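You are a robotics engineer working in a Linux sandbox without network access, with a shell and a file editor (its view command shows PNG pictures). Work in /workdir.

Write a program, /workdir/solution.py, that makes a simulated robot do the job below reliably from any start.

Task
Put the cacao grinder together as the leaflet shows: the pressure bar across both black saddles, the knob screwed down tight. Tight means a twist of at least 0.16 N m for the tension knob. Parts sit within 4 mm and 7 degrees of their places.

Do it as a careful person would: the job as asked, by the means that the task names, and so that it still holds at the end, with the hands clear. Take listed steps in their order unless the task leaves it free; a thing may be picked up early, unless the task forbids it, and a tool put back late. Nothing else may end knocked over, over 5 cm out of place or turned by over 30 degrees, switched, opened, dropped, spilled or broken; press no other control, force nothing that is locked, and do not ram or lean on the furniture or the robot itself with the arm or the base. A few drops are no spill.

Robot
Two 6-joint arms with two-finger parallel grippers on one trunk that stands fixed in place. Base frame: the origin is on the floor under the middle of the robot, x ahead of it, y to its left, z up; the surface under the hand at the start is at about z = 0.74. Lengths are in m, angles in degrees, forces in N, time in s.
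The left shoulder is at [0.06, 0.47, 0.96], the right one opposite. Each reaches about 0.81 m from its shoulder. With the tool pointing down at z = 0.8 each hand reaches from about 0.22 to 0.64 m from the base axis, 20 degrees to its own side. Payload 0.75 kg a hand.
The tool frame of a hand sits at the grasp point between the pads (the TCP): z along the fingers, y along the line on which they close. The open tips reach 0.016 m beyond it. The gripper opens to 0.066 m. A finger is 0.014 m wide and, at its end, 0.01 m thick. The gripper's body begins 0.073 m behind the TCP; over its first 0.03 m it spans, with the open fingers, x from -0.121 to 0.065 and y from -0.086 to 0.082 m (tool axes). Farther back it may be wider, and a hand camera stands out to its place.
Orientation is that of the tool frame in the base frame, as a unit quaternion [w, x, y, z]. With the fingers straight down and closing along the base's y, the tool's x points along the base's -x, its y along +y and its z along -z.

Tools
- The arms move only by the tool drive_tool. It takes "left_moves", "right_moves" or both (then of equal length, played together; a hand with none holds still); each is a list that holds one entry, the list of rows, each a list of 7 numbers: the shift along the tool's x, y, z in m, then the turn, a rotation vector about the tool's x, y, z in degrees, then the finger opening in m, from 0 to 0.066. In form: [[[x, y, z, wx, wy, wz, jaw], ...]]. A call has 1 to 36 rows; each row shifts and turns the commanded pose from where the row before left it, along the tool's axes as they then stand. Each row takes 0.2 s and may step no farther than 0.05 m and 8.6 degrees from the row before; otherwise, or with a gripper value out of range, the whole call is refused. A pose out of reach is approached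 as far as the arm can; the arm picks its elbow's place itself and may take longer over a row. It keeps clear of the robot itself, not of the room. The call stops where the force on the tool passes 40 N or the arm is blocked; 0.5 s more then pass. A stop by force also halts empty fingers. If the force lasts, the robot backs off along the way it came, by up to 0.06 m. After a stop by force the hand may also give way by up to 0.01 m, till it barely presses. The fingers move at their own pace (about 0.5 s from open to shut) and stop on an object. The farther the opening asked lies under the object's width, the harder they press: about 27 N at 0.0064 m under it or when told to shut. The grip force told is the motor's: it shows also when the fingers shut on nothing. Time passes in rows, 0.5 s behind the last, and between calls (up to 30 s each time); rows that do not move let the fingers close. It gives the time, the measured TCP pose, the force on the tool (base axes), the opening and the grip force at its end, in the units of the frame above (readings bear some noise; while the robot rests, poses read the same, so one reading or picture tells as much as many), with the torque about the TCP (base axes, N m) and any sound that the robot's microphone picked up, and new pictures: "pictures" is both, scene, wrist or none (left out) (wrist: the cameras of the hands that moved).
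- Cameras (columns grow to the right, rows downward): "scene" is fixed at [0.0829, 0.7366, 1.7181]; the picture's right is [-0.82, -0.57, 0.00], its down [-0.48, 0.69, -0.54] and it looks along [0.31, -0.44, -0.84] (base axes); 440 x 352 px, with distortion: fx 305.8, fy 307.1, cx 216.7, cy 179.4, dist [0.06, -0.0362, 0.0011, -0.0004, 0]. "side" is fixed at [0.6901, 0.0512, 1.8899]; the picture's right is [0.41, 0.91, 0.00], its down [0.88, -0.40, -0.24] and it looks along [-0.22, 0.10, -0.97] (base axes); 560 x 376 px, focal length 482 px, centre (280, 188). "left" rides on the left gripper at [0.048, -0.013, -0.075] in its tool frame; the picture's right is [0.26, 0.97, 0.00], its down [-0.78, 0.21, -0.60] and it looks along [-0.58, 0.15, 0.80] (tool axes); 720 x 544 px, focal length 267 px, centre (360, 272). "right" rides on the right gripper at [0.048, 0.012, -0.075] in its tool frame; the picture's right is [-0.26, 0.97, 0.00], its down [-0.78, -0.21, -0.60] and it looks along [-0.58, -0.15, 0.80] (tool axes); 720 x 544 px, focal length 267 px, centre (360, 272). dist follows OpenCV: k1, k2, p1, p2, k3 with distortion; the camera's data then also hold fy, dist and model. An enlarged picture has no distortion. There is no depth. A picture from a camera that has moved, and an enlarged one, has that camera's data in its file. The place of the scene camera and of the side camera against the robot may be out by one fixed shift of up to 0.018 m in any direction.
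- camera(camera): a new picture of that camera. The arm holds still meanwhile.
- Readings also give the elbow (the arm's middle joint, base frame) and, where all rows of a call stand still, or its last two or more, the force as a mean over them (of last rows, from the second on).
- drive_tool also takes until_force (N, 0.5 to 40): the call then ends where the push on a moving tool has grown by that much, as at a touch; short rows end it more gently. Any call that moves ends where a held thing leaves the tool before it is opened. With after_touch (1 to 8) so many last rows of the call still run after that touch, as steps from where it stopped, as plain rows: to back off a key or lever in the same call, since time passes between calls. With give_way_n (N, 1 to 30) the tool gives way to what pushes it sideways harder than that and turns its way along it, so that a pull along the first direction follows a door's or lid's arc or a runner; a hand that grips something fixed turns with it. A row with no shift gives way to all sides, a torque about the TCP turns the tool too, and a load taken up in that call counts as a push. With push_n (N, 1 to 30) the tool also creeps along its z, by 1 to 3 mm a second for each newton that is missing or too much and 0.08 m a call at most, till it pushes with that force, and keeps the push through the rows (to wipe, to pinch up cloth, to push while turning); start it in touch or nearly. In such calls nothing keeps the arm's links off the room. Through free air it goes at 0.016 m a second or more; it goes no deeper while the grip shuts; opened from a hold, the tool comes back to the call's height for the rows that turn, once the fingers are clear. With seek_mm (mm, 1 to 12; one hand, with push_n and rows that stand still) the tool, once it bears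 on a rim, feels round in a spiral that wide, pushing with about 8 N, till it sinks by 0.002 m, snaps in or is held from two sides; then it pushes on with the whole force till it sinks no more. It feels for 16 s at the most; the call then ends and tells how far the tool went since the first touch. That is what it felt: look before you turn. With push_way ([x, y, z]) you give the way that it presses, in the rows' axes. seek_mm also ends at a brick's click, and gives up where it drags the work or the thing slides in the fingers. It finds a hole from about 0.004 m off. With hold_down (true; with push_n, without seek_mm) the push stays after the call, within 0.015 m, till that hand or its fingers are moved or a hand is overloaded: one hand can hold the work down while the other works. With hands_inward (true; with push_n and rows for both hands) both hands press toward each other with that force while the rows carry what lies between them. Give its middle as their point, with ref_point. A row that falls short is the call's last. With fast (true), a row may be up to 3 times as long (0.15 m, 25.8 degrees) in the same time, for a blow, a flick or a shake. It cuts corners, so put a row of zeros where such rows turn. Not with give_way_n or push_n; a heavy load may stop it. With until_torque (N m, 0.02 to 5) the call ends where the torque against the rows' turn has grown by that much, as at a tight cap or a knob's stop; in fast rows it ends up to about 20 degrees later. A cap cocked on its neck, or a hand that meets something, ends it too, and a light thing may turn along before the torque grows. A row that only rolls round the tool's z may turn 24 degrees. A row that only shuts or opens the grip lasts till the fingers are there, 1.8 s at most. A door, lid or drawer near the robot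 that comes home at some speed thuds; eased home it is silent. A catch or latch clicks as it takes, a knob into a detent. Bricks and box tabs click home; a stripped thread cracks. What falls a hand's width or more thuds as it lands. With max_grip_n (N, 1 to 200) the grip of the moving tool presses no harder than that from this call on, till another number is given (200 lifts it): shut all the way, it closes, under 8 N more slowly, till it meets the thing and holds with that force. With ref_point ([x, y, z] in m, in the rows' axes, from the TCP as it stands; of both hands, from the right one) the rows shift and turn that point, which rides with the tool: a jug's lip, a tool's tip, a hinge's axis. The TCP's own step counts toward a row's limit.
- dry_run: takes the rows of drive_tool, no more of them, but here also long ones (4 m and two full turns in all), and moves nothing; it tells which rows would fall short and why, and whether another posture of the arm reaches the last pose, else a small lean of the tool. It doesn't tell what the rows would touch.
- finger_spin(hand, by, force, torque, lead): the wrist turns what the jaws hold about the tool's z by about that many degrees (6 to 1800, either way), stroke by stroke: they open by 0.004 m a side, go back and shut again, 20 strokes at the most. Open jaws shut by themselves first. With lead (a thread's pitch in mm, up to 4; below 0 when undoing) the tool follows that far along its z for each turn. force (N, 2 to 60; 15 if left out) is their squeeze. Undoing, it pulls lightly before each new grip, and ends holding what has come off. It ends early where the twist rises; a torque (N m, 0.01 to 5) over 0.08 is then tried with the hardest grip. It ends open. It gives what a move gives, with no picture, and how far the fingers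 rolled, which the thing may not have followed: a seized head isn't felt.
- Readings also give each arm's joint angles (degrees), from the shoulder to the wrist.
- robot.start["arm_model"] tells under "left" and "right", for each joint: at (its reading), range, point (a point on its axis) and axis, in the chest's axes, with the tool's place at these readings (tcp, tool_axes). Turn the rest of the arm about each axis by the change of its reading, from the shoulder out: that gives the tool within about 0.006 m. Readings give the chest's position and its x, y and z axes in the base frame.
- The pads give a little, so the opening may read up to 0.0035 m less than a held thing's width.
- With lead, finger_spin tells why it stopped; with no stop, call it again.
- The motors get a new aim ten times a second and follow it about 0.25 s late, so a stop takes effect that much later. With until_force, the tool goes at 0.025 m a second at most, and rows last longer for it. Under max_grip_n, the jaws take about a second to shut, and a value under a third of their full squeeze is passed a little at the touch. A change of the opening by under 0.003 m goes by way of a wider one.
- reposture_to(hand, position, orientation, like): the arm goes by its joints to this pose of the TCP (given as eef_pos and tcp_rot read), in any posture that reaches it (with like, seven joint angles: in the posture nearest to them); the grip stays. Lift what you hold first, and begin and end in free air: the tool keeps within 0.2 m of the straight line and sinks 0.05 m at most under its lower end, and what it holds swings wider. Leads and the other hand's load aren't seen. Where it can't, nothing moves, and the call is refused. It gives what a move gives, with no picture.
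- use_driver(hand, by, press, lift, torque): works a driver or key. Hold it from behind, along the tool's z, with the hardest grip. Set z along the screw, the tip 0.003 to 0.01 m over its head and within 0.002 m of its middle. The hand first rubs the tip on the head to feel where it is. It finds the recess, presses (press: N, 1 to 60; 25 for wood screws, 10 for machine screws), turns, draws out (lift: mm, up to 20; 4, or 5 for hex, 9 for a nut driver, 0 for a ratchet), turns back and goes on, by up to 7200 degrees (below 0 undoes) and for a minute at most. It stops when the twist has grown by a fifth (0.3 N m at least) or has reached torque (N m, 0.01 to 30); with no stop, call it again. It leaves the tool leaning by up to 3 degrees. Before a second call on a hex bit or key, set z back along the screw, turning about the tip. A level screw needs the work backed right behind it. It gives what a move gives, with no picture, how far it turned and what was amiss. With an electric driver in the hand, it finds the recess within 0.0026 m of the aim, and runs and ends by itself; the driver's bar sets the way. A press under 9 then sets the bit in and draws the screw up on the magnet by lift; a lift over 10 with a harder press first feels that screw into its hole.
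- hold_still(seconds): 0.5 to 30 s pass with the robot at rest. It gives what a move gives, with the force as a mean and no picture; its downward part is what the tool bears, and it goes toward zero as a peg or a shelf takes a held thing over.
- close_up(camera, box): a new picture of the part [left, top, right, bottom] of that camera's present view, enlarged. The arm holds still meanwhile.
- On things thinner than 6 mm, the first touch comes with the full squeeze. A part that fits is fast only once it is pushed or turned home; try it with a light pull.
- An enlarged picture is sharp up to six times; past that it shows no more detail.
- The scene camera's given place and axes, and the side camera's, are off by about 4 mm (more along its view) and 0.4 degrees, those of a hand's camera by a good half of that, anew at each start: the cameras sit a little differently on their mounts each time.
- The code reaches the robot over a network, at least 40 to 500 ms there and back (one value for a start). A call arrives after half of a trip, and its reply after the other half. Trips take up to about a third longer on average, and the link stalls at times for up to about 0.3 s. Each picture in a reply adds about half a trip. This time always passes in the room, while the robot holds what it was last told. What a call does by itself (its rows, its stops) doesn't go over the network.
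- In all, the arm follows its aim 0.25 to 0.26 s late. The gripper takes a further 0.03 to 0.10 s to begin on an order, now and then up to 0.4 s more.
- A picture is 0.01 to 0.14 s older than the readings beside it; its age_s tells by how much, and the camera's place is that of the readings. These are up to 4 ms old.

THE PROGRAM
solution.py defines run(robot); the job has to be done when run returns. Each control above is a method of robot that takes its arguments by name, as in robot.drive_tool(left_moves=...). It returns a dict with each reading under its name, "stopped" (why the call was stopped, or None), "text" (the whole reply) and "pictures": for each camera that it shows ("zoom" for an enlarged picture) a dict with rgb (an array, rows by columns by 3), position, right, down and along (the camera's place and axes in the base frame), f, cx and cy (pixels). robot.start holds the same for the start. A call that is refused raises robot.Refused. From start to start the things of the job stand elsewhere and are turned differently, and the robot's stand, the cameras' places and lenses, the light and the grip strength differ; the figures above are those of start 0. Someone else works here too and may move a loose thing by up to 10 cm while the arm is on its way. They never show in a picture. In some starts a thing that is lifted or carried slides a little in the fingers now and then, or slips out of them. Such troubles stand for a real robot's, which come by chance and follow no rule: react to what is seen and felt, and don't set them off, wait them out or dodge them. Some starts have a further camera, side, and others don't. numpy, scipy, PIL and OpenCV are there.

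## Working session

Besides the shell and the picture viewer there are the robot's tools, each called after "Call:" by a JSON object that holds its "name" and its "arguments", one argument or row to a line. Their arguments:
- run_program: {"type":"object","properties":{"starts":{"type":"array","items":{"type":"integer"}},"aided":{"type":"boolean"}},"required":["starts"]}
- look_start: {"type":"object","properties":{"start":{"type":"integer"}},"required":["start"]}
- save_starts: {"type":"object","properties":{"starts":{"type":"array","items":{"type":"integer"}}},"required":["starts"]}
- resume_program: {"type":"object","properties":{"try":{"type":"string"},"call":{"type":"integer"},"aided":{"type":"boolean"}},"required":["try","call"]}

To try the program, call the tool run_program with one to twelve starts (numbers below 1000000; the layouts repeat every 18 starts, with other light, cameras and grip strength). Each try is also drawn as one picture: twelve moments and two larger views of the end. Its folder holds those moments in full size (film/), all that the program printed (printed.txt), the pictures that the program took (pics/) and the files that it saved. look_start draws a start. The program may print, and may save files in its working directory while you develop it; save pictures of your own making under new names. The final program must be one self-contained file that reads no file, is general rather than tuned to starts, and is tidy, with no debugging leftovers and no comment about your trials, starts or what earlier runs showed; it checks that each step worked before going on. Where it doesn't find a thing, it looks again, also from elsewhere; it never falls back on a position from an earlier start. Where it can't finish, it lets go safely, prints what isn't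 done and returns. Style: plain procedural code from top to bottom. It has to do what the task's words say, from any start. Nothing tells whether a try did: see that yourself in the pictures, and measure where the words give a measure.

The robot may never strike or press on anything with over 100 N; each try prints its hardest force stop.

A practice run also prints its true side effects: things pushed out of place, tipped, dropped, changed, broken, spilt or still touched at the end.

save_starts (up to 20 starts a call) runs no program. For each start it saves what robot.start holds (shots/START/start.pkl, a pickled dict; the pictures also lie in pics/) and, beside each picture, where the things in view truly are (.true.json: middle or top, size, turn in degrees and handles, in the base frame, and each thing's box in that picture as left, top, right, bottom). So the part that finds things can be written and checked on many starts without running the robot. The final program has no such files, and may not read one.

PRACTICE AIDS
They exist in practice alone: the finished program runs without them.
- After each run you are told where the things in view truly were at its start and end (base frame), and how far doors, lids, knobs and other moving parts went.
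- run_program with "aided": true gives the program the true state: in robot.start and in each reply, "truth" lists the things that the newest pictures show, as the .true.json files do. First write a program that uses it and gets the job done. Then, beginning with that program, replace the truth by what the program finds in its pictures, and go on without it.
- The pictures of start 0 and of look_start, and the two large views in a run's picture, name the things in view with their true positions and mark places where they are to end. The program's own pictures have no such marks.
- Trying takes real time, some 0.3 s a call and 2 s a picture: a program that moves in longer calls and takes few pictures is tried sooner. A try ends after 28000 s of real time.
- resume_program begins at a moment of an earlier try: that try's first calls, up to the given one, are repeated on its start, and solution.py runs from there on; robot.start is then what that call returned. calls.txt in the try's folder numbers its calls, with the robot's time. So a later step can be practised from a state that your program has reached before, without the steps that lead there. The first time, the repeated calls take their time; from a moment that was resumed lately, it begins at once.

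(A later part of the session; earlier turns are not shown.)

```bash
cd /workdir; cat dev/harness.py
```

```text
"""Dev harness: logging, checkpoints. exec'd into solution's globals after src."""
import pickle,os,time,sys
np.set_printoptions(precision=2,suppress=True,linewidth=200)
LOG=open('log.txt','w'); CALLS=[0]; NOW=[0.0]; PIC=[0]; LAST={}
def log(*a): print(f'[{CALLS[0]} {NOW[0]:.0f}]',*a,file=LOG,flush=True)
class Proxy:
    def __init__(s,r): s._r=r; s.start=r.start; s.Refused=r.Refused
    def __getattr__(s,n):
        f=getattr(s._r,n)
        def g(**k):
            CALLS[0]+=1; r=f(**k); NOW[0]=r.get('t',NOW[0])
            if r.get('truth'): LAST['truth']=r['truth']
            if r.get('stopped'): log('STOPPED',n,r['stopped'])
            t=r.get('text','')
            for line in t.split('\n'):
                if 'sound' in line or 'heard' in line or 'microphone' in line: log('SOUND',line)
            return r
        return g
def d6(T,p=None):
    p=np.zeros(3) if p is None else p
    return f'{((carry(T,p)-p)*1000).round(1)} {rotvec(T).round(1)}'
def overlay(tag,views,scenes,blockers=()):
    for v in views:
        im=v['rgb'].copy()
        for scene,col in scenes:
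            P,_,_,_=seen_edges(v,scene,list(blockers)+v.get('blockers',[]),500)
            for u in project(v,P): cv2.circle(im,(int(u[0]*16),int(u[1]*16)),12,col,-1,cv2.LINE_AA,4)
        os.makedirs('ov',exist_ok=True); PIC[0]+=1; cv2.imwrite(f'ov/{CALLS[0]:03d}_{PIC[0]}_{tag}.jpg',im[...,::-1],[1,88])
def wrap(name):
    def deco(f):
        real=globals()[name]; globals()[name]=lambda *a,**k:f(real,*a,**k)
    return deco
def strip(t): return {k:v for k,v in t.items() if k not in('top',) and (k!='shape' or t['name']=='leaflet')}
def dump_case(tag,views,things,**more):
    os.makedirs('cases',exist_ok=True)
    V=[{'jpg':cv2.imencode('.png',v['rgb'])[1],**{k:v[k] for k in('pose','f','centre','tool','opening','q','torque')},'hand':v['arm']['hand']} for v in views]
    pickle.dump((V,[strip(t) for t in things],more),open(f'cases/{CALLS[0]:03d}_{tag}.pkl','wb'))
@wrap('refit')
def _(real,thing,views,things,prior,reach):
    pose,share=real(thing,views,things,prior,reach)
    log('  refit',thing['name'],d6(pose@inv(thing['pose']),middle(thing)),round(share,2)); return pose,share
@wrap('fit_lying')
def _(real,*a):
    r=real(*a); LAST['share']=r[0]; return r
@wrap('check_lying')
def _(real,thing,views,things):
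    dump_case('lying_'+thing['name'],views,things,index=[t is thing for t in things].index(True))
    T=thing['pose']; r=real(thing,views,things)
    if r is not None: log('  lying',thing['name'],d6(r@inv(T),middle(thing)),'vs flat',d6(r@inv(thing['pose']),middle(thing)),round(LAST['share'],2))
    overlay('lying_'+thing['name'],views,[([(thing['shape'],T if r is None else r)],(255,0,255))],placed(all_but(things,thing))); return r
@wrap('check_hold')
def _(real,arm,views,things):
    h=arm['hold']; dump_case('hold_'+arm['held']['name'],views,things,hold=h,index=[t is arm['held'] for t in things].index(True))
    r=real(arm,views,things); log('  hold change (tool axes)',d6(arm['hold']@inv(h),PAD),r)
    overlay('hold_'+arm['held']['name'],views,[(placed([arm['held']]),(255,0,255))]); return r
@wrap('check_carrier')
def _(real,carrier,views,things):
    T=carrier['pose']; dump_case('carrier',views,things); r=real(carrier,views,things); log('  carrier',carrier['name'],d6(carrier['pose']@inv(T),T[:3,3]+0.15*UP*(carrier['name']=='base')),r)
    overlay('carrier',views,[(placed([carrier]+[t for t in things if t.get('seated') and t is not carrier]),(0,255,255))],placed(all_but(things))); return r
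@wrap('settle')
def _(real,arm,T,point,*a,**k):
    e=lambda:((carry(tool_pose(arm),point)-carry(T,point))*1000).round(1)
    e0,c=e(),CALLS[0]; r=real(arm,T,point,*a,**k); log('  settle',e0,'->',e(),rotvec(tool_pose(arm)@inv(T)).round(1),CALLS[0]-c); return r
@wrap('move_vertically')
def _(real,arm,T,*a,**k):
    r=real(arm,T,*a,**k); log('   vert z',round(T[2,3]*1000,1),((carry(tool_pose(arm),PAD)-carry(T,PAD))*1000).round(1),'F',arm['reply'][arm['hand']+'_wrist_force'],'w',round(arm['opening']*1000,1),'lag',(arm['aim']-arm['q']).round(1)); return r
@wrap('set_jaw')
def _(real,arm,o):
    r=real(arm,o); log('  jaw',round(o*1000,1),round(arm['opening']*1000,1),arm['reply'][arm['hand']+'_gripper_force']); return r
@wrap('grasp')
def _(real,arm):
    s=globals()['send']; W=[]
    def spy(*a,**k):
        r=s(*a,**k); W.append((round(arm['opening']*1000,1),arm['reply'][arm['hand']+'_gripper_force'])); return r
    globals()['send']=spy; real(arm); globals()['send']=s; log('  jaw 0 ',W)
@wrap('order')
def _(real,arm,aim):
    T=tool_pose(arm); real(arm,aim); d=(tool_pose(arm)-T)[:3,3]*1000
    if norm(d)>1: log('  order moved',d.round(1))
@wrap('travel')
def _(real,arm,things,T):
    r=real(arm,things,T); log('  travel',arm['hand'],r,d6(tool_pose(arm)@inv(T),T[:3,3]),'q',arm['q'].round()); return r
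@wrap('lower')
def _(real,arm,target,point,*a):
    r=real(arm,target,point,*a); log('  lower',(-offset(arm,above(arm,target,0),point)*[1e3,1e3,1e3,1,1,1]).round(1),'F',arm['reply'][arm['hand']+'_wrist_force']); LAST['lower']=target,point; return r
@wrap('feel_in')
def _(real,arm):
    r=real(arm); target,point=LAST['lower']; log('  felt',(-offset(arm,above(arm,target,0),point)*[1e3,1e3,1e3,1,1,1]).round(1),'w',round(arm['opening']*1000,1)); return r
def checkpoint(arms,things,**more):
    os.makedirs('cp',exist_ok=True)
    A=[{k:v for k,v in a.items() if k not in('robot','reply','held')} for a in arms]
    pickle.dump((A,[strip(t) for t in things],more,CALLS[0]),open(f'cp/{CALLS[0]}.pkl','wb')); log('CHECKPOINT',CALLS[0],more)
def restore(robot,path):
    A,things,more,CALLS[0]=pickle.load(open(path,'rb'))
    for t in things: t.setdefault('shape',SHAPES.get(t['name']))
    for a in A: a.update(robot=robot,held=None)
    return A,things,more
def preloaded(robot):
    s=int(os.getcwd().split('start')[-1]); E,P=pickle.load(open(f'/workdir/dev/cal/{s}.pkl','rb')); X=pickle.load(open(f'/workdir/dev/cal/pre{s}.pkl','rb'))
    arms=[make_arm(robot,h) for h in('left','right')]
    for a in arms: a.update(X[0][a['hand']]); sync(a,ready_joints(a))
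    things=X[1]
    for t in things: t.setdefault('shape',SHAPES.get(t['name']))
    return arms,things
def tilt(T): return round(np.degrees(np.arccos(min(1,-T[2,2]))))*(1 if T[2,0]>0 else -1)

def true_near(thing):
    L=[t for t in LAST.get('truth',[]) if t['name'].split()[-1]==thing['name']]
    return min(([round(c*1000) for c in t['centre']]+[t.get('tilt'),t.get('yaw')] for t in L),key=lambda c:norm(np.array(c[:3])/1000-middle(thing)),default=None)
@wrap('carry_out')
def _(real,p,arms,things):
    x=p['thing']; log('PLAN',x['name'],p['arm']['hand'],round(p['cost'],1),'final' if p['final'] else 'relay','tilt',tilt(p['from']@p['grip']),tilt(p['to']@p['grip']),'w',round(p['width']*1000),'from',(middle(x)*1000).round(),'to',(carry(p['to'],x['shape']['middle'])*1000).round(),'cpu',round(time.process_time()))
    r=real(p,arms,things); log('DONE' if r is None else 'TROUBLE',x['name'],r or '','seated' if x.get('seated') else '',true_near(x) or ''); return r
@wrap('pick_up')
def _(real,p,things):
    r=real(p,things); log(' pick',r); return r
@wrap('bring_over')
def _(real,p,things):
    r=real(p,things); log(' over',r); return r
@wrap('lay_down')
def _(real,*a):
    log('LAY DOWN'); return real(*a)
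@wrap('is_seated')
def _(real,arms,things,x,goal,views):
    r=real(arms,things,x,goal,views); v=LAST['view']; log(' is_seated',r); dump_case('seated_'+x['name'],[v],things,index=[t is x for t in things].index(True)); overlay('seated_'+x['name'],[v],[(placed([x]),(255,0,255))],placed(all_but(things,x))); return r
@wrap('enlarged')
def _(real,*a):
    T=tool_pose(a[0]); LAST['view']=real(*a); d=(tool_pose(a[0])-T)[:3,3]*1000
    if norm(d)>0.6: log('  crept',d.round(1))
    return LAST['view']
@wrap('look_at')
def _(real,arms,things,point,radius,earlier=()):
    r=real(arms,things,point,radius,earlier); log('  look_at',(point*1000).round(),round(radius*1000),len(r))
    if r: dump_case('look',r,things,point=point,radius=radius,tone=[(a['grey'],a['vivid']) for a in arms])
    return r
@wrap('inspect')
def _(real,arms,things,spot,names):
    n=len(things); real(arms,things,spot,names); log('INSPECT',(spot*1000).round(),names,'->',[(t['name'],(middle(t)*1000).round(),round(t['share'],2)) for t in things[n:]])
@wrap('find_parts')
def _(real,wide,views,things):
    n=len(things); real(wide,views,things); log('FOUND',[f"{t['name'][:4]} {(middle(t)[:2]*1000).round().astype(int)} {t.get('share',0):.2f}" for t in things[n:]],'missing',missing(things))
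@wrap('find_big_again')
def _(real,arms,things,thing):
    T=thing['pose']; r=real(arms,things,thing); log('BIG AGAIN',thing['name'],r,d6(thing['pose']@inv(T),T[:3,3])); return r
@wrap('pull_base')
def _(real,arms,things,tool,way):
    log('PULL',way*1000,tilt(tool)); f=globals()['follow']
    def spy(arm,path,pace=1,*a,**k):
        r=f(arm,path,pace,*a,**k)
        if pace==0.1: log('  pulled',r,d6(tool_pose(arm)@inv(tool),tool[:3,3]),arm['reply']['left_wrist_force'])
        return r
    globals()['follow']=spy; real(arms,things,tool,way); globals()['follow']=f
@wrap('survey')
def _(real,arms,*a):
    w,s=real(arms,*a); os.makedirs('cases',exist_ok=True)
    pickle.dump(([{'jpg':cv2.imencode('.jpg',v['rgb'],[1,97])[1],**{k:v[k] for k in('f','centre','opening','q','torque')},'hand':v['arm']['hand']} for v in w+s],{a['hand']:a['eye'] for a in arms}),open(f'cases/{CALLS[0]:03d}_survey.pkl','wb')); log('SURVEY'); return w,s


@wrap('stroke')
def _(real,arm,shaft,tool,start,end,*a,**k):
    r=real(arm,shaft,tool,start,end,*a,**k); log('  stroke',round(start),round(end),r,'T',arm['reply'][arm['hand']+'_torque'],'F',arm['reply'][arm['hand']+'_wrist_force'],'q6',round(arm['q'][5]),'at',(carry(inv(shaft)@tool_pose(arm),[0,0,0.008])*1000).round(1),'tilt',tilt(tool)); return r
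@wrap('turn_knob')
def _(real,arm,shaft,tool,span,idle):
    log(' knob truly',true_near({'name':'knob','shape':SHAPES['knob'],'pose':tool})); r=real(arm,shaft,tool,span,idle); log(' tight',r,idle); return r
@wrap('screw_down')
def _(real,arms,arm,knob,things):
    r=real(arms,arm,knob,things); log('SCREW',r,d6(inv(named(things,'base')[0]['pose'])@knob['pose'])); return r
@wrap('start_thread')
def _(real,*a):
    r=real(*a); log(' THREAD',r); return r
@wrap('is_home')
def _(real,p,things,point):
    r=real(p,things,point); log(' home' if r else ' NOT HOME',round(astray(p['arm'],p['to'],point)*1000,1)); return r
@wrap('square_cradle')
def _(real,p,arms,things):
    y=lambda:round((rotvec(named(things,'base')[0]['pose']@inv(named(things,'cradle')[0]['pose']))[2]+90)%180-90,1)
    y0,c=y(),CALLS[0]; real(p,arms,things); log('SQUARE',y0,'->',y(),CALLS[0]-c)
@wrap('find_fixtures')
def _(real,w,v,things):
    real(w,v,things); log('FIXTURES',[(t['name'],(middle(t)*1000).round()) for t in named(things,'holder','rest')])

@wrap('board_end')
def _(real,*a):
    r=real(*a); log('board end',round(r*1000)); return r
@wrap('map_big_things')
def _(real,arms,*a):
    things,S=real(arms,*a); log('BIG',[(t['name'],(t['pose'][:2,3]*1000).round(),sum(s['thing'] is t and s['miss']<8 for s in S),sum(s['thing'] is t for s in S)) for t in things]); return things,S
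def traced(name):
    @wrap(name)
    def _(real,*a):
        try: return real(*a)
        except Exception:
            import traceback; log('EXCEPTION',traceback.format_exc()); raise
traced('work')
@wrap('fit_part')
def _(real,arms,things,name):
    checkpoint(arms,things,step=len(STEPS)-len(open_steps(things))); r=real(arms,things,name)
    if not r: log('GAVE UP',name)
    return r
@wrap('make_way')
def _(real,arms,things):
    checkpoint(arms,things,step=-1); return real(arms,things)

MOVES=open('moves.pkl','wb')
@wrap('send')
def _(real,arm,aims,pace=1.0,rest=0,**k):
    before=arm['q']; r=real(arm,aims,pace,rest,**k)
    if len(aims) and r:
        import inspect as I; pickle.dump(dict(call=CALLS[0],hand=arm['hand'],before=before,q=arm['q'],aim=arm['aim'],prev=aims[-2] if len(aims)>1 else None,way=arm['way'],load=arm['load'],pace=pace,torque=gravity_torque(arm,arm['q']),bare=gravity_torque({**arm,'load':0.0},arm['q']),lead=lead(arm,arm['q'],arm['way']),stack=[f.function for f in I.stack(0)[1:9] if f.function not in('_','<lambda>')]),MOVES); MOVES.flush()
    return r

@wrap('plan_drag')
def _(real,arms,things,x):
    r=real(arms,things,x); log('DRAG PLAN',x['name'],(middle(x)*1000).round(),r and (r[0]['hand'],tilt(r[1]),(carry(inv(x['pose'])@r[1],PAD)*1000).round(),(r[2][[4,8],:2,3]*1000).round().tolist())); return r
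@wrap('drag')
def _(real,arms,things,x):
    checkpoint(arms,things,step=len(STEPS)-len(open_steps(things))); f=globals()['follow']
    def spy(arm,path,*a,**k):
        r=f(arm,path,*a,**k)
        if 'push_n' in k: log('  dragged',r,d6(tool_pose(arm)@inv(tool_pose(arm,path[-1])),carry(tool_pose(arm),PAD)),arm['reply'][arm['hand']+'_wrist_force'],arm['reply']['text'][:200].replace('\n',' | '))
        return r
    globals()['follow']=spy
    try: r=real(arms,things,x)
    finally: globals()['follow']=f
    log('DRAGGED',r,(middle(x)*1000).round(),true_near(x)); return r
```

```bash
cd /workdir; grep -nE "^\[(8[5-9][0-9]|9[0-2][0-9]) " runs/040_start46/log.txt | grep -vE "vert z|stroke|refit" | cut -c1-190 | head -50; ls runs/040_start46/ov | grep knob; cat dev/pic.py; cat dev/h2.py
```

```text
830:[851 1448]   order moved [-0.1  0.2 -1.3]
831:[851 1448]   travel left True [ 0.1  0.8 -1.3] [-0.1 -0.1 -0.2] q [  61.   48.   58.    0.   74. -100.]
832:[853 1448]   crept [-1.3  2.  -0.3]
833:[853 1448]   lying knob [-3.1  0.8 -8.1] [ 2.1 -2.4 -1.1] vs flat [ 0. -0. -0.] [-0.  0.  0.] 0.57
836:[855 1452]   settle [0.7 0.8 0.4] -> [0.7 0.8 0.4] [-0.1  0.1  0.2] 0
838:[862 1460]   settle [1.2 0.5 1.2] -> [-0.  -1.3  0.6] [-0.6 -0.1 -0.2] 6
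839:[864 1463]   jaw 0  [(35.8, 7.3), (35.1, 31.4)]
841:[865 1466]  pick None
842:[868 1478]   order moved [ 0.2 -0.3 -1.8]
843:[868 1478]   travel left True [-0.9 -1.3  0. ] [-0.  -0.1 -0.2] q [ 42.  26.  65.   0.  90. 167.]
844:[870 1478]   crept [0.6 2.4 0.1]
853:[870 1478]   hold change (tool axes) [ 0.  0. -0.] [-0. -0. -0.] False
854:[870 1478]  over askew in the hand
855:[870 1478] LAY DOWN
856:[873 1492]   order moved [-0.6  1.4 -5.2]
857:[873 1492]   travel left True [-1.1  2.2 -5.4] [ 0.3  0.1 -0.1] q [  61.   52.   60.    1.   68. -100.]
858:[875 1492]   crept [-1.2  1.8  0.1]
867:[875 1492]   hold change (tool axes) [ 2.1 -0.1 -6.7] [  0.3 -11.9  -0.1] True
868:[875 1492]  over None
872:[878 1499]   lower [ 0.8  0.9  0.4  0.2 -0.   0. ] F [-0.7, 1.9, 6.5]
873:[879 1501]   jaw 46.0 46.1 0.0
875:[881 1504]   jaw 66.0 66.1 0.0
876:[883 1504]   crept [-1.2  1.8 -0. ]
877:[883 1504]   lying knob [ 3.6  3.9 -0. ] [ 0.  -0.   0.4] vs flat [-0.1 -0.2  0. ] [-0. -0. -0.] 0.94
878:[883 1504] TROUBLE knob askew in the hand  [331, -12, 766, 0, -53.0]
879:[883 1504] PLAN knob left 0.2 final tilt 0 0 w 37 from [335.  -9. 766.] to [428. 149. 975.] cpu 348
880:[885 1508]   travel left True [-0.7 -0.4  2.8] [-0.1 -0.2 -0.1] q [ 61.  47.  58.   0.  74. -99.]
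881:[887 1508]   crept [-1.   1.8 -0. ]
882:[887 1508]   lying knob [-2.7 -0.7 -6.4] [ 5.1 -1.1 -2. ] vs flat [0. 0. 0.] [0. 0. 0.] 0.58
885:[889 1511]   settle [-0.1  1.   0.3] -> [-0.1  1.   0.3] [-0.   0.3  0.3] 0
887:[896 1519]   settle [-0.6  1.   1. ] -> [ 0.2 -1.   0.9] [-0.5 -0.3 -0. ] 6
888:[898 1522]   jaw 0  [(36.4, 4.0), (35.2, 32.6)]
890:[899 1525]  pick None
891:[902 1537]   travel left True [-0.2 -0.7  2.9] [-0.1 -0.2 -0.1] q [ 42.  25.  64.   0.  90. 167.]
892:[904 1537]   crept [ 0.3  2.3 -0.1]
901:[904 1537]   hold change (tool axes) [ 0.8 -0.3 -3.7] [ -0.  -12.   -1.6] True
902:[905 1537]   carrier base [0.2 0.9 0.3] [-0.  0.  0.] True
903:[905 1537]  over None
906:[908 1546]   settle [-1.3 -0.3 -0.8] -> [ 0.  -0.6 -0.6] [-0.1 -0.   0.2] 1
908:[909 1548]   lower [ 0.7 -0.6 -0.2  0.1  0.   0. ] F [2.5, -1.7, 6.2]
913:[915 1563]  THREAD True
914:[916 1565]   jaw 46.0 46.1 0.1
916:[918 1568]   jaw 66.0 65.9 0.1
917:[921 1579]   travel left True [-0.9 -0.5  0.7] [-0.2 -0.2 -0.1] q [ 42.  26.  63.   0.  91. 169.]
918:[923 1579]   crept [0.3 2.4 0.1]
921:[925 1583]   settle [-0.6 -0.7  1.3] -> [-0.4 -0.4 -0.8] [ 0.2  0.2 -0.2] 1
922:[925 1583]  knob truly [425, 146, 974, 0, -67.0]
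923:[926 1584]   jaw 0 36.5 33.2
924:[927 1586] STOPPED drive_tool stopped in row 4 (left hand): the torque grew by the amount asked; the commanded pose is now the measured one
831_100_lying_knob.jpg
840_101_hold_knob.jpg
847_102_lying_knob.jpg
853_103_lying_knob.jpg
870_104_hold_knob.jpg
875_105_hold_knob.jpg
883_106_lying_knob.jpg
887_107_lying_knob.jpg
904_108_hold_knob.jpg
"""pic.py RUN call call ... : montage of the pictures taken at these calls (oNNN: overlays)"""
import sys,cv2,glob,os,numpy as np
run=sys.argv[1]; ims=[]
zooms=sorted(glob.glob(f'/workdir/runs/{run}/pics/*_zoom.png'),key=lambda f:int(os.path.basename(f).split('_')[0]))
calls=[int(l.split()[0]) for l in open(f'/workdir/runs/{run}/calls.txt') if 'close_up' in l]
for c in sys.argv[2:]:
    fs=glob.glob(f'/workdir/runs/{run}/ov/{int(c[1:]):03d}_*') if c[0]=='o' else [zooms[calls.index(int(c))]]
    for f in sorted(fs):
        im=cv2.imread(f); im=cv2.resize(im,(480,363),interpolation=cv2.INTER_AREA); cv2.putText(im,c+' '+os.path.basename(f)[:-4],(4,16),0,.55,(0,255,255),2); ims.append(im)
n=min(len(ims),3); ims+=[ims[0]*0]*(-len(ims)%n)
cv2.imwrite('/tmp/a.png',np.vstack([np.hstack(ims[i:i+n]) for i in range(0,len(ims),n)]))
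from common import *
ims=[]
for c in sys.argv[1:]:
    views,things,more=case(c); x=things[more['index']]; v=views[0]; tool=v['tool']; x['pose']=tool@more['hold']
    prior=spread((2,0.4,2),(1.5,1.5 if x['name']=='knob' else 5,1.5),tool[:3,:3])
    pose,share=refit(x,views,things,prior,2.5*MM); print(c,d6(inv(tool)@pose@inv(more['hold']),PAD),round(share,2),round(v['f']),v['rgb'].shape)
    im=draw(v,[(x['shape'],pose)],placed(all_but(things,x)),most=400,r=1.6); ims.append(im)
cv2.imwrite('/tmp/a.png',np.vstack([np.hstack(ims[i:i+2]) for i in range(0,len(ims),2)])[...,::-1])
```

```bash
cd /workdir; cat src/p7_plan.py
```

```text
# ---------------------------------------------------------------- room for the hand
# The room is a stack of height maps with 1 mm cells, in which everything is grown by each of the clearances.

MAP_CORNER, MAP_SIZE = np.array([0.08, -0.62]), np.array([840, 1680])
CLEARANCES = (20, 12, 8, 5, 3, 2, 1, 0, -1)
CRAMP = dict(zip(CLEARANCES, (0, 0.05, 0.2, 0.6, 1.6, 3.5, 8, 18, np.inf)))
SPARE = 9 * MM


def cells(points):
    return ((points[..., :2] - MAP_CORNER) / MM).astype(np.int32).clip(0, MAP_SIZE - 1)


def top_view(thing):
    """The map's cells around the thing, and its height in each, in tenths of a mm."""
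    if "top" not in thing or thing["top"][0] is not thing["pose"]:
        rims = carry(thing["pose"], thing["shape"]["edges"][:, :3])
        low, high = cells(rims.min(0)), cells(rims.max(0)) + 1
        eye = middle(thing) + 200 * UP
        spots = (np.stack(np.mgrid[low[0]:high[0], low[1]:high[1]], -1) + 0.5) * MM + MAP_CORNER
        rays = np.dstack([spots, 0 * spots[..., 0]]).reshape(-1, 3) - eye
        depth = [first_hit(thing["shape"], thing["pose"], eye, part) for part in np.array_split(rays, len(rays) // 4000 + 1)]
        heights = eye[2] * (1 - np.concatenate(depth).clip(0, 1)).reshape(spots.shape[:2])
        np.maximum.at(heights, tuple((cells(rims) - low).T), rims[:, 2])
        thing["top"] = thing["pose"], np.s_[low[0]:high[0], low[1]:high[1]], np.uint16(heights * 1e4)
    return thing["top"][1:]


def make_room(things, without=()):
    """The room among the things. The robot's stand and what lies well beyond the board count as taken."""
    board = named(things, "board")[0]
    corners = board["shape"]["corners"] - 2 * MM * np.sign(board["shape"]["corners"])
    outline = cv2.convexHull(cells(carry(board["pose"], corners))[:, ::-1].copy())
    surface = cv2.fillConvexPoly(np.full(MAP_SIZE, TABLE * 1e4, np.uint16), outline, BOARD_TOP * 1e4)
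    tops = np.zeros(MAP_SIZE, np.uint16)
    for thing in things:
        if thing is not board and not any(thing is other for other in without):
            area, heights = top_view(thing)
            tops[area] = np.maximum(tops[area], heights)
    tops[:cells(np.array([0.2, 0]))[0]] = 8350
    tops[:, outline[..., 0].max() + 190:] = tops[outline[..., 1].max() + 170:] = 20000
    room = [np.maximum(tops, cv2.erode(surface, np.ones((3, 3))) + 5).ravel()]
    for clearance, less in zip(CLEARANCES[-3::-1], CLEARANCES[-2::-1]):
        kernel = cv2.getStructuringElement(cv2.MORPH_ELLIPSE * (clearance != 2), (2 * (clearance - less) + 1,) * 2)
        tops, surface = cv2.dilate(tops, kernel), cv2.dilate(surface, kernel) if clearance <= 5 else surface
        room.insert(0, np.maximum(tops + 7 * clearance, surface + 12).ravel())
    return room


def clearance(room, points):
    """The clearance in mm of each set of points: 0 if they graze something, -1 if they lie inside it."""
    result = np.full(len(points), CLEARANCES[0])
    owner, where = np.repeat(np.arange(len(points)), points.shape[1]), cells(points).reshape(-1, 2)
    where, height = where[:, 0] * MAP_SIZE[1] + where[:, 1], points[..., 2].ravel() * 1e4
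    for level, less in zip(room, CLEARANCES[1:]):
        hit = np.flatnonzero(height < level[where])
        owner, where, height = owner[hit], where[hit], height[hit]
        result[owner] = less
    return result


def skin(solids, spacing):
    """Points spread over the edges and faces of the solids."""
    points = []
    for solid in solids:
        rims = solid["edges"][:, :3]
        grid = np.meshgrid(*[np.linspace(a, b, int((b - a) / spacing) + 2) for a, b in zip(rims.min(0), rims.max(0))])
        grid = np.stack(grid, -1).reshape(-1, 3)
        points += [solid["corners"], rims, grid[np.abs(depth_inside(solid, grid) - 0.3 * spacing) < 0.31 * spacing]]
    points = np.vstack(points)
    return np.float32(points[np.unique(np.round(points / spacing), axis=0, return_index=True)[1]])


def hand_skin():
    """Points on the shut hand, and by what share of the opening each moves along y."""
    grown = [hull((solid["corners"] + 4 * MM * np.sign(solid["corners"] - solid["corners"].mean(0))) / MM) for solid in HAND_BODY]
    palm = skin(grown[:3], 6 * MM)
    palm = palm[(palm[:, 2] > np.where(palm[:, 0] < -0.034, -0.09, -0.072)) & (np.abs(palm[:, 1]) < 0.04)]
    parts = [(palm, 0), (skin(grown[:5], 14 * MM), 0), (skin(grown[5:], 24 * MM), 0)]
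    for side in (1, -1):
        fine, coarse = skin(finger(side, 0)[:1], 3 * MM), skin(finger(side, 0), 8 * MM)
        parts += [(points, side / 2) for points in (fine[fine[:, 2] > 0], coarse[coarse[:, 2] <= 0], finger(side, 0)[0]["corners"])]
    return np.float32(np.vstack([points for points, _ in parts])), np.concatenate([[share] * len(points) for points, share in parts])


HAND_POINTS, HAND_SHARES = hand_skin()


@functools.cache
def hand_points(opening, shut=None):
    """Points on the hand at this opening (mm), and on the fingertips at a second one."""
    sets = [HAND_POINTS + np.outer(HAND_SHARES, [0, width * MM, 0]) for width in (opening, shut or opening)]
    return np.float32(np.vstack([sets[0], sets[1][HAND_POINTS[:, 2] > (0 if shut else 1)]]))


@functools.cache
def part_points(name):
    """Points on the part with its holes filled."""
    return skin([{**solid, "hole": None} for solid in SHAPES[name]["solids"]], max(4 * MM, SHAPES[name]["reach"] / 14))


def clearance_at(room, poses, points):
    poses = np.float32(poses)
    return np.concatenate([clearance(room, points @ part[:, :3, :3].transpose(0, 2, 1) + part[:, None, :3, 3])
                           for part in np.array_split(poses, len(poses) * len(points) // 200000 + 1)])


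def forearm_clearance(room, arm, poses, q):
    """The clearance under the forearm, for tool poses and their joint angles."""
    heading, rise = np.radians(-arm["side"] * q[:, 0]), np.arctan2(UPPER_ARM[2], UPPER_ARM[0]) - np.radians(q[:, 1])
    out = np.stack([np.cos(heading), np.sin(heading), 0 * heading], 1)
    elbow = SHOULDER * [1, arm["side"], 1] + norm(UPPER_ARM) * (out * np.cos(rise)[:, None] + np.outer(np.sin(rise), UP))
    line = np.linspace(elbow, poses[:, :3, 3] - HAND * poses[:, :3, 2], 12, axis=1)
    across = np.cross(out, UP)[:, None]
    return clearance(room, np.hstack([line - 0.042 * UP + k * across for k in (-0.026, 0, 0.026)]))


# ---------------------------------------------------------------- choosing grips
# A grip is the tool's pose in the part's frame. It is listed by its point of contact, the direction in which the
# fingers close, the part's width there, the least reach of the tips beyond the contact and a cost. Grips that cost
# MAKESHIFT or more only serve to fetch a part from an awkward place.

X, Y, Z = np.eye(3)
MAKESHIFT = 4
GRIPS = {
    "base": [((0, 0, 85), Y, 17.6, 9, 0)],
    "drum": [((0, 0, 43), Y, 31.5, 5, 0)],
    "ring": [((0, 0, 4), Y, 32, 1, 0), ((0, 0, 6), Y, 32, 1, 4)],
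    "cradle": [((0, 0, 52), X, 45.5, 2.5, 0), ((16, 0, 52), Y, 25.8, 2.5, 1.5), ((0, 26, 53), X, 15.8, 2.5, 3)],
    "runner": [((0, 0, 0), Y, 52, 2.5, 0), ((0, 0, 8), Y, 52, 2.5, 2), ((17, 0, 0), Z, 32.6, 2.5, 1.5)],
    "saddle": [((0, 0, 32), Y, 15.8, 1, 0), ((14, 0, 32), Y, 15.8, 1, 1), ((0, 0, 32), X, 53.2, 1, 0.7),
               ((0, 0, 12), X, 53.2, 1, 4), ((0, 0, 32.2), Z, 11.5, 1, 4)],
    "scraper": [((0, 0, 70), X, 42, 1, 0), ((0, 0, 70), Y, 13.6, 2.5, 0)]
               + [((0, 0, 70), rot(*skew) @ X, width, 1, 4 + (width - 42) / 4) for sign in (1, -1)
                  for skew, width in (((0, 20 * sign, 0), 45), ((0, 0, 17 * sign), 44), ((0, 0, 34 * sign), 46))]
               + [((0, 0, z), rot(y=skew) @ X, width, 1, 4 + abs(skew) / 20) for z in (20, 44)
                  for skew, width in ((0, 36.4), (20, 45), (-20, 45), (36, 57), (-36, 57))],
    "bar": [((0, 0, 5), Y, 22, 1, 0), ((22, 0, 5), Y, 22, 1, 0.6), ((50, 0, 5), Y, 22, 1, 4), ((22, 0, 5), Z, 10, 2.5, 4)],
    "seat": [((0, 0, 4), Y, 26, 1, 0), ((0, 0, 6), Y, 26, 1, 4)],
    "spring": [((0, 0, 10), Y, 18.4, 1, 0)],
    "knob": [((0, 0, 19), X, 37, 2.5, 0)],
}
# Where on the pad the contact lies: how far from its middle, how far from its tip, and at what cost.
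TOUCHES = ((0, 9, 0), (0, 5, 0.15), (0, 2.5, 0.5), (0, 1, 1.2), (3.3, 1, 1.8), (-3.3, 1, 1.8))
PAD = np.array([3.4, 0, 16.4]) * MM
RELAY_COST = 5.0
STRETCH = (25, 40, 62), (3, 1.5, 0)  # elbow angles and their costs: a stretched arm moves in jerks
MASSES = {"drum": 0.93, "runner": 0.19, "cradle": 0.1}
LET_GO_ABOVE = {"drum": [4 * MM], "ring": [6 * MM], "runner": [0, 8 * MM]}  # where the shaft's tip would meet the palm
# The tilts in which a part may be let go on the board, each with a cost and its period about the vertical.
LAY_DOWN = {
    "runner": [((0, 90, 0), 0, 180)], "cradle": [((0, 0, 0), 0, 180)], "bar": [((0, 0, 0), 0, 180), ((35, 0, 0), 4, 360)],
    "ring": [((0, 0, 0), 0, 1), ((30, 0, 0), 4, 360)], "seat": [((0, 0, 0), 0, 1), ((35, 0, 0), 4, 360)],
    "spring": [((0, 0, 0), 0, 1), ((15, 0, 0), 4, 360)], "knob": [((0, 0, 0), 0, 72), ((180, 0, 0), 0, 72)],
    "saddle": [((0, 0, 0), 0, 180), ((90, 0, 0), 0, 360), ((0, 90, 0), 1, 360), ((70, 0, 0), 4, 360)],
    "scraper": [((85.6, 0, 0), 0, 360), ((0, 87.5, 0), 1, 360), ((85.6, 0, 0), 4, 360), ((70, 0, 0), 5, 360)],
}


@functools.cache
def symmetries(name):
    period = {"cradle": 180, "saddle": 180, "scraper": 180, "bar": 180, "knob": 72}.get(name, 15)
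    turns = [turn(z=yaw) for yaw in range(0, 360, period)]
    flip = nudge(np.r_[0, 0, 0, np.pi, 0, 0], SHAPES[name]["middle"])
    return np.array(turns + [T @ flip for T in turns if name in ("ring", "runner", "bar", "seat", "spring")])


@functools.cache
def grips_of(name):
    """The grips in which the hand touches the part only with its pads; those of a family are turned alike."""
    found, shape = {}, SHAPES[name]
    angles = np.arange(0, 360, 15 if name == "drum" else 7.5)
    for (point, axis, width, least, cost), sign, angle in itertools.product(GRIPS[name], (1, -1), angles):
        family = hash((*axis.round(2) * sign, angle // 15))
        R = swing(Y, axis) @ rot(y=angle) @ rot(z=90 - 90 * sign)
        for aside, depth, extra in (touch for touch in TOUCHES if touch[1] >= least):
            grip = frame(R, np.array(point) * MM - R @ (PAD + np.array([aside, 0, -depth]) * MM))
            key = min(map(tuple, (np.round(symmetries(name) @ grip, 4) + 0.0).reshape(-1, 16).tolist()))
            if key not in found:
                points = carry(grip, hand_points(width + 2.4))
                points = points[norm(points - shape["middle"], axis=1) < shape["reach"] + MM]
                clear = all((depth_inside(solid, points) < -0.9 * MM).all() for solid in shape["solids"])
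                found[key] = clear and (grip, width * MM, cost + extra, family, cost >= MAKESHIFT)
    return dict(zip(("pose", "width", "cost", "family", "makeshift"), map(np.array, zip(*filter(None, found.values())))))


def strain(q):
    """A cost for joint angles near their limits; infinite beyond them."""
    margin = np.minimum(q - LOWEST, HIGHEST - q)
    return np.where(within_limits(q), (np.maximum(1 - np.nan_to_num(margin) / 12, 0) ** 2).sum(-1) * 3, np.inf)


def hold_costs(arms, room, name, grips, poses, lift, shunned=()):
    """For each pose of the part, each arm and each grip: the cost of holding it there and this much higher.

    Also gives which of the part's symmetries has that cost. A hand turned like a shunned one costs more."""
    turned, widths = symmetries(name)[:, None] @ grips["pose"], grips["width"]
    best, which = np.full((len(poses), len(arms), len(widths)), np.inf), np.zeros((len(poses), len(arms), len(widths)), int)
    for index, pose in enumerate(poses):
        downward = pose[2, :3] @ turned[..., :3, :3]
        twins, kinds = np.nonzero((downward[..., 2] < -0.3) & (np.abs(downward[..., 1]) < 0.55))
        tools = pose @ turned[twins, kinds]
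        joints = [rough_joints(arm, tools) for arm in arms]
        costs = np.array([np.maximum(strain(q), strain(rough_joints(arm, shift(z=lift) @ tools))) for arm, q in zip(arms, joints)])
        costs += np.interp(tools[:, 2, 2], (-1, -0.69, -0.3), (0, 0.7, 9)) + 8 * tools[:, 2, 1] ** 2
        costs += np.interp(np.nan_to_num(joints)[..., 2], *STRETCH)
        costs += sum(4 * ((tools * tool)[:, :3, :3].sum((1, 2)) > 2.85) for tool in shunned)
        for width in set(widths):
            own = np.flatnonzero((widths[kinds] == width) & np.isfinite(costs.min(0)))
            if len(own):
                points = hand_points(round((width + SPARE) / MM), round(width / MM))
                costs[:, own] += [CRAMP[free] for free in clearance_at(room, tools[own], points)]
        for k, (arm, q, cost) in enumerate(zip(arms, joints, costs)):
            own = np.flatnonzero(np.isfinite(cost))
            cost[own] += np.where(forearm_clearance(room, arm, tools[own], q[own]) < 20, np.inf, 0)
            order = own[np.argsort(-cost[own])]
            best[index, k, kinds[order]], which[index, k, kinds[order]] = cost[order], twins[order]
    return best, which


def pick_costs(arms, things, thing):
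    """For each arm and each grip: the cost of taking the thing where it lies, and the symmetry for it."""
    name, room = thing["name"], make_room(things, [thing])
    lift = lift_to_clear(room, name, thing["pose"]) + 0.02
    costs, twins = hold_costs(arms, room, name, grips_of(name), [thing["pose"]], lift, thing.get("failed grips", ()))
    return costs[0] + grips_of(name)["cost"], twins[0]


def lift_to_clear(room, name, pose):
    """How far the part must be raised from this pose to be above all that stands around it."""
    lifts = np.arange(0, 0.25, 2 * MM)
    return lifts[np.argmax(clearance_at(room, [shift(z=lift) @ pose for lift in lifts], part_points(name)) >= 3)]


def free_places(arms, room, board, name):
    """Poses, spread over the board, in which the part would stand clear of everything, and their costs."""
    shape, places, costs = SHAPES[name], [], []
    spots = np.stack(np.mgrid[-0.41:0.42:0.015, -0.17:0.18:0.015], -1).reshape(-1, 2)
    spots = carry(board["pose"], np.column_stack([spots, 0 * spots[:, 0]]))
    around = np.float32([(r * np.cos(a), r * np.sin(a), 0.01) for r in (0.03, 0.05, 0.08) for a in np.arange(12) * np.pi / 6])
    roomy = np.mean([clearance(room, spots[:, None] + step) for step in around[:, None]], axis=0)
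    far = np.max([norm(spots - SHOULDER * [1, arm["side"], 1], axis=1) for arm in arms], axis=0)
    roomy -= 40 * np.maximum(far - 0.65, 0).clip(0, 0.1)
    for tilt, cost, period in LAY_DOWN[name]:
        for yaw in range(0, period, 15 if name == "cradle" else 30):
            height, count = (BOARD_TOP, 14) if cost < MAKESHIFT else (BOARD_TOP + 4 * MM, 5)
            poses = np.repeat([resting(shape, rot(z=yaw) @ rot(*tilt), (0, 0), height)], len(spots), 0)
            outline = carry(poses[0], shape["corners"])
            outline = spots[:, None] + outline + 12 * MM * unit(outline * [1, 1, 0])
            poses[:, :2, 3] += spots[:, :2]
            free = clearance_at(room, shift(z=1.5 * MM) @ poses, part_points(name)[::3])
            good = (free >= 8) & ((surface_at(board, outline) == BOARD_TOP).mean(1) > (0.6 if name == "cradle" else 0.99))
            chosen = []
            for i in np.argsort(-free - roomy, kind="stable"):
                if good[i] and (not chosen or norm(spots[chosen] - spots[i], axis=1).min() > (0.025 if name == "cradle" else 0.05)):
                    chosen.append(i)
            places += list(poses[chosen[:count]])
            costs += [cost] * len(chosen[:count])
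    return places, np.array(costs)


def best_of_families(grips, costs, count=40):
    """The cheapest grips, one of a family."""
    order = np.argsort(costs)[:np.isfinite(costs).sum()]
    return order[np.sort(np.unique(grips["family"][order], return_index=True)[1])][:count]


def seat_costs(arms, things, thing, goals):
    """The poses in which the thing may be let go over the goals, how high each is, and the costs of holding it there."""
    name, grips, room = thing["name"], grips_of(thing["name"]), make_room(things, [thing])
    drops = np.repeat(LET_GO_ABOVE.get(name, [0]), len(goals))
    targets = [shift(z=drop) @ goal for drop, goal in zip(drops, itertools.cycle(goals))]
    costs, twins = hold_costs(arms, room, name, grips, targets, lift_to_clear(room, name, targets[0]) + 0.012)
    costs[..., grips["makeshift"]] = np.inf
    if name == "knob":  # a slanting hand can turn it only a little way
        costs += np.interp(np.degrees(np.arccos(-grips["pose"][:, 2, 2].clip(-1, 1))), (0, 25, 60), (0, 5, 25))
    return targets, drops, costs + (drops - drops[0])[:, None, None] / (3 * MM), twins


def plan_move(arms, things, thing, later=None):
    """The best way to begin bringing the thing to its seat, directly or by way of the board.

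    Given the things as they will stand later, it is only put within easy reach for then."""
    goals = seats(thing["name"], later or things)[0]
    if thing["name"] == "drum":
        return plan_drum(arms, things, thing, goals[0])
    name, grips = thing["name"], grips_of(thing["name"])
    pick, pick_twins = pick_costs(arms, things, thing)
    targets, drops, costs, twins = seat_costs(arms, later or things, thing, goals)
    onward = np.zeros(len(drops))
    if (later or (pick + costs).min() > RELAY_COST + 2) and np.isfinite(pick.min()) and np.isfinite(costs.min()):
        used = np.unique(np.concatenate([best_of_families(grips, each) for each in (*pick, *(costs.min(0) + grips["cost"]))]))
        grips, room = {key: column[used] for key, column in grips.items()}, make_room(things + (later or []), [thing])
        places, lay = free_places(arms, room, named(things, "board")[0], name)
        more, more_twins = hold_costs(arms, room, name, grips, places, 0.03)
        pick, pick_twins, targets = pick[:, used], pick_twins[:, used], targets + places
        costs, twins = np.vstack([costs[..., used], more]), np.vstack([twins[..., used], more_twins])
        onward = np.r_[onward, np.full(len(places), np.inf)]
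        for _ in range(3):
            again = (more + (costs + onward[:, None, None]).min(0) + grips["cost"]).min((1, 2), initial=np.inf)
            onward[len(drops):] = RELAY_COST + lay + np.where(lay < MAKESHIFT, again, again.min(initial=np.inf) + RELAY_COST)
        onward[:len(drops)] = np.inf if later else 0
    total = pick + costs + onward[:, None, None]
    target, k, kind = np.unravel_index(total.argmin(), total.shape)
    return {"cost": total.min(), "arm": arms[k], "thing": thing, "grip": grips["pose"][kind], "width": grips["width"][kind],
            "from": thing["pose"] @ symmetries(name)[pick_twins[k, kind]], "final": target < len(drops),
            "to": targets[target] @ symmetries(name)[twins[target, k, kind]], "drop": drops[target] if target < len(drops) else 0}


def heavy_path(arm, start, places, hold):
    """Joint angles that take the drum, turned as at start, through the places, and its last pose; or None.

    The shoulder can't raise the drum far out. There the elbow works alone, and the slanting hand swings round the
    drum's axis to make up for the wrist's arc."""
    arm = {**arm, "load": MASSES["drum"]}
    way = np.sign(np.cross(places[0] - SHOULDER * [1, arm["side"], 1], (start @ inv(hold))[:3, 2])[2]) or 1
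    turns = np.array([frame(rot(z=way * yaw) @ start[:3, :3]) for yaw in np.arange(0, 180, 0.5)])
    path, index, shoulder = [], 0, None
    for place in places:
        joints = rough_joints(arm, frame(p=place) @ turns @ inv(hold))
        if path and overloaded(arm, path[-1]):
            index = max(index - 16, 0)
            index += np.argmax(joints[index:, 1] > shoulder - 0.05)
            if not joints[index, 1] > shoulder - 0.05:
                return None
        if not within_limits(joints[index]):
            return None
        shoulder = joints[index, 1]
        path.append(joints_for(arm, frame(p=place) @ turns[index] @ inv(hold)))
    return path, frame(p=places[-1]) @ turns[index]


def drum_places(room, start, goal):
    """The drum's way straight up from start and across, till it hangs above the goal."""
    top = goal[:3, 3] + (lift_to_clear(room, "drum", goal) + 0.012) * UP
    corner = np.r_[start[:2, 3], top[2]]
    return np.vstack([np.linspace(start[:3, 3], corner, 22), np.linspace(corner, top, 14)[1:]])


def plan_drum(arms, things, drum, goal):
    """The grip in which the drum is easiest to carry to the goal."""
    room, best, drop = make_room(things, [drum]), {"cost": np.inf, "thing": drum}, LET_GO_ABOVE["drum"][0]
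    goal = shift(z=drop) @ goal
    places = drum_places(room, drum["pose"], goal)
    places = np.vstack([places, np.linspace(places[-1], goal[:3, 3], 14)[1:]])
    grips = zip(*(grips_of("drum")[key] for key in ("pose", "width", "cost")))
    for arm, (grip, width, cost), twin in itertools.product(arms, grips, symmetries("drum")):
        start = drum["pose"] @ twin
        if 20 < np.degrees(np.arccos(-grip[2, 2])) < 50 and within_limits(rough_joints(arm, start @ grip)):
            path, end = heavy_path(arm, start, places, inv(grip)) or (None, None)
            if path:
                steps = np.abs(np.diff(path, axis=0))
                cost += strain(np.array(path)).max() + 3 * (1 + grip[2, 2]) + steps[:, 3:].sum() / 200 + steps.max() / 10
                cost += max(60 - min(q[2] for q in path), 0) / 12
                if cost < best["cost"]:
                    cost += CRAMP[clearance_at(room, [tool_pose(arm, q) for q in path], hand_points(41)).min()]
                if cost < best["cost"]:
                    best = {"cost": cost, "arm": arm, "thing": drum, "grip": grip, "width": width, "from": start,
                            "final": True, "to": end, "drop": drop}
    return best


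def seats(name, things):
    """The poses in the grinder at which a part of this kind is still missing, and the thing that they ride on."""
    base = named(things, "base")[0]
    done = [thing for thing in things if thing.get("seated")]
    if name in ("runner", "saddle", "scraper"):
        carrier = named(done, "cradle")[0]
        spot = {"runner": shift(50.6 * MM, 0, 21.2 * MM) @ turn(y=90), "saddle": shift(50.6 * MM, 0, 25.2 * MM),
                "scraper": shift(0, 62.7 * MM, -3.2 * MM) @ turn(z=90)}[name]
        poses = [carrier["pose"] @ turn(z=yaw) @ spot for yaw in (0, 180)]
        return [T for T in poses if all(gap(T, other["pose"])[0] > 0.05 for other in named(done, name))], carrier
    height = {"drum": 74, "ring": 124, "cradle": 91, "bar": 154, "seat": 164 + 28 * len(named(done, "seat")),
              "spring": 172, "knob": 208}[name]
    return [base["pose"] @ shift(z=height * MM) @ turn(z=yaw) for yaw in range(0, 72 if name == "knob" else 1, 18)], base


STEPS = ("drum", "ring", "cradle", "runner", "runner", "saddle", "saddle", "scraper", "scraper", "bar", "seat", "spring",
         "seat", "knob")


def loose(things, *names):
    return [thing for thing in named(things, *(names or STEPS)) if not thing.get("seated")]


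def foreseen(things, name):
    """The things as they will stand when the first part of this kind is due."""
    for step in STEPS[:STEPS.index(name)]:
        for part in loose(things, step)[:1]:
            seated = {**part, "pose": seats(step, things)[0][0], "seated": True}
            things = [seated if thing is part else thing for thing in things]
    return things


def plan_fetch(arms, things):
    """The move for a part that is much easier to get at now than when it is due, or None."""
    for thing in loose(things, "ring", *STEPS[3:]):
        later = foreseen(things, thing["name"])
        then = pick_costs(arms, later, thing)[0].min()
        if then > RELAY_COST + 3 and pick_costs(arms, things, thing)[0].min() < min(then - 3, 30):
            plan = plan_move(arms, things, thing, later)
            if np.isfinite(plan["cost"]):
                return plan
    return None


def hardship(arms, things, parts):
    """How hard it is to get at these parts, to reach the runners' seats and to work over the shaft."""
    later, runner = foreseen(things, "runner"), make_thing("runner", np.eye(4))
    costs = [seat_costs(arms, later, runner, [goal])[2].min() for goal in seats("runner", later)[0]]
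    costs += [min(pick_costs(arms, each, part)[0].min() for each in (things, foreseen(things, part["name"]))) for part in parts]
    stretch = norm((named(things, "base")[0]["pose"][:3, 3] - SHOULDER)[:2])
    return np.minimum(costs, 100).sum() + 200 * max(stretch - 0.51, 0)


def plan_pull(arms, things):
    """Where to pull the base, if it bars the way to parts behind it or stands too far out.

    Gives the things as they will then stand, those that are in the way, and the tool's pose on the shaft or None."""
    base, arm = named(things, "base")[0], arms[0]
    near = [part for part in loose(things, "ring", *STEPS[3:]) if norm(middle(part) - middle(base)) < 0.27]
    parts = [part for part in near if pick_costs(arms, things, part)[0].min() > 9]
    best, room = (hardship(arms, things, parts), (things, [], None)), make_room(things, [base])
    tools = (base["pose"] @ symmetries("base")[:, None] @ grips_of("base")["pose"]).reshape(-1, 4, 4)
    tools = tools[(np.abs(tools[:, 2, 2] + 0.58) < 0.14) & np.isfinite(strain(rough_joints(arm, tools)))]
    for distance, heading in itertools.product((0.045, 0.065, 0.085, 0.105), range(120, 211, 15)):
        if best[0] < 10 + 100 * distance:
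            break
        way = rot(z=heading) @ X * distance
        steps = np.array([frame(p=share * way) for share in (0.25, 0.5, 0.75, 1)])
        hit = [thing for thing in all_but(things, base) if any(depth_inside(base["shape"]["solids"][0], carry(
            inv(step @ base["pose"]) @ thing["pose"], thing["shape"]["edges"][::5, :3])).max() > -5 * MM for step in steps)]
        if len(loose(hit, "ring", *STEPS[3:])) == len(hit):
            pulls = np.array([strain(rough_joints(arm, step @ tools)) + [CRAMP[free] for free in clearance_at(
                room, step @ tools, hand_points(36))] for step in (np.eye(4), shift(z=0.04), steps[-1])]).max(0)
            pulls += 4 * (tools[:, :3, 1] @ unit(way)) ** 2 + 4 * np.maximum(tools[:, 2, 2] + 0.6, 0)
            later = [{**base, "pose": steps[-1] @ base["pose"]} if thing is base else thing for thing in things]
            cost = 10 + 100 * distance + 6 * len(hit) + pulls.min()
            if cost < best[0]:
                best = min(best, (cost + hardship(arms, later, parts), (later, hit, tools[pulls.argmin()])), key=lambda pair: pair[0])
    return best[1]


def pressing_poses(thing):
    """Poses of the shut hand in which its fingertips touch a level spot on top of the thing."""
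    area, heights = top_view(thing)
    level = (heights > 0) & (heights - cv2.erode(heights, np.ones((7, 7)), borderValue=0) < 20)
    spots = np.argwhere(level[::6, ::6]) * 6
    points = np.column_stack([(spots + [area[0].start, area[1].start]) * MM + MAP_CORNER, heights[tuple(spots.T)] / 1e4])
    turns = np.array([frame(rot(z=heading) @ rot(y=-tilt) @ DOWN @ rot(z=spin)) for heading in range(-90, 91, 10)
                      for tilt in (15, 25, 35, 40, 45, 50) for spin in (-30, 0, 30, 150, 180, 210)])
    tips = PAD - np.outer(np.sign(turns[:, 2, 0]), 5 * MM * X)
    return (np.array([frame(p=point) for point in points]).reshape(-1, 1, 4, 4) @ turns @ [frame(p=-tip) for tip in tips]).reshape(-1, 4, 4)


def pressing_costs(arm, room, tools):
    q = rough_joints(arm, tools)
    costs = strain(q) + np.interp(np.nan_to_num(q)[:, 2], *STRETCH) + 2 * tools[:, 2, 1] ** 2 + 2 * (1 + tools[:, 2, 2])
    own = np.flatnonzero(np.isfinite(costs))
    costs[own] += [CRAMP[free] for free in clearance_at(room, tools[own], hand_points(0))]
    return costs


def plan_drag(arms, things, thing):
    """How to draw a part that can't be gripped where it lies to a better place, with the fingertips pressed on it.

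    Gives the arm, the tool's pose at the touch and the shifts along the way; or None."""
    name, room, board = thing["name"], make_room(things, [thing]), named(things, "board")[0]
    legs = [np.outer(np.arange(1, 5) / 100, rot(z=heading) @ X) for heading in range(0, 360, 15)]
    ways = np.array([[frame(p=step) for step in (0 * X, *first, *first[-1] + second)] for first in legs
                     for second in legs[::2] + [0 * first] if first[0] @ second[0] > -1e-6])
    free = np.array([clearance_at(room, way @ shift(z=2 * MM) @ thing["pose"], part_points(name)) for way in ways])
    good = (free >= min(free[0, 0], 1)).all(1)
    ways, ends, best = ways[good], middle(thing) + ways[good, -1, :3, 3], (np.inf, None)
    grip_costs = hold_costs(arms, room, name, grips_of(name), ways[:, -1] @ thing["pose"], 0.03)[0] + grips_of(name)["cost"]
    way_costs = grip_costs.min((1, 2), initial=40) + 4 / (2 + free[good, 2:].min(1)) + 40 * norm(ends - middle(thing), axis=1)
    way_costs += 2 * (surface_at(board, ends) != surface_at(board, middle(thing)))
    tools = pressing_poses(thing)
    for arm in arms:
        touching = pressing_costs(arm, room, tools) + strain(rough_joints(arm, shift(z=0.03) @ tools))
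        chosen = np.argsort(touching)[:np.isfinite(touching).sum()][:300]
        for way, cost in zip(ways, way_costs + 30 * norm((ends - SHOULDER * [1, arm["side"], 1])[:, :2], axis=1)):
            if len(chosen) and cost < best[0]:
                along = [pressing_costs(arm, room, step @ tools[chosen]) for step in way[2::2]]
                costs = cost + np.mean([touching[chosen], *along], axis=0)
                best = min(best, (costs.min(), (arm, tools[chosen[costs.argmin()]], way)), key=lambda pair: pair[0])
    return best[1]
```

Call:
{"name": "look_start", "arguments": {
  "start": 32
}}

```text
t: 0.0
left_eef_pos: [0.2668, 0.115, 1.0651]
left_tcp_rot: [-0.003, 0.001, 1.0, 0.006]
left_wrist_force: [0.2, 0.3, -0.2]
left_torque: [-0.04, 0.02, -0.03]
left_gripper_width: 0.0658
left_gripper_force: 0.0
left_joint angles: [59.8, 10.7, 0.0, 75.2, 0.0, 94.8, 59.7]
left_elbow: [0.1186, 0.3725, 1.2433]
right_eef_pos: [0.2807, -0.0713, 1.0702]
right_tcp_rot: [-0.004, -0.002, 1.0, -0.005]
right_wrist_force: [0.8, 0.1, -0.9]
right_torque: [-0.01, 0.01, 0.05]
right_gripper_width: 0.0663
right_gripper_force: 0.0
right_joint angles: [61.0, 20.9, 0.0, 59.4, 0.2, 100.5, 60.8]
right_elbow: [0.1416, -0.3285, 1.2203]
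chest position: [0.0, 0.0001, 0.96]
chest axes: [[1.0, 0.0, 0.0], [0.0, 1.0, 0.0], [0.0, 0.0, 1.0]]
pictures: runs/043_start32/pics/000_scene.png, runs/043_start32/pics/000_right.png, runs/043_start32/pics/000_left.png, runs/043_start32/pics/000_side.png
```

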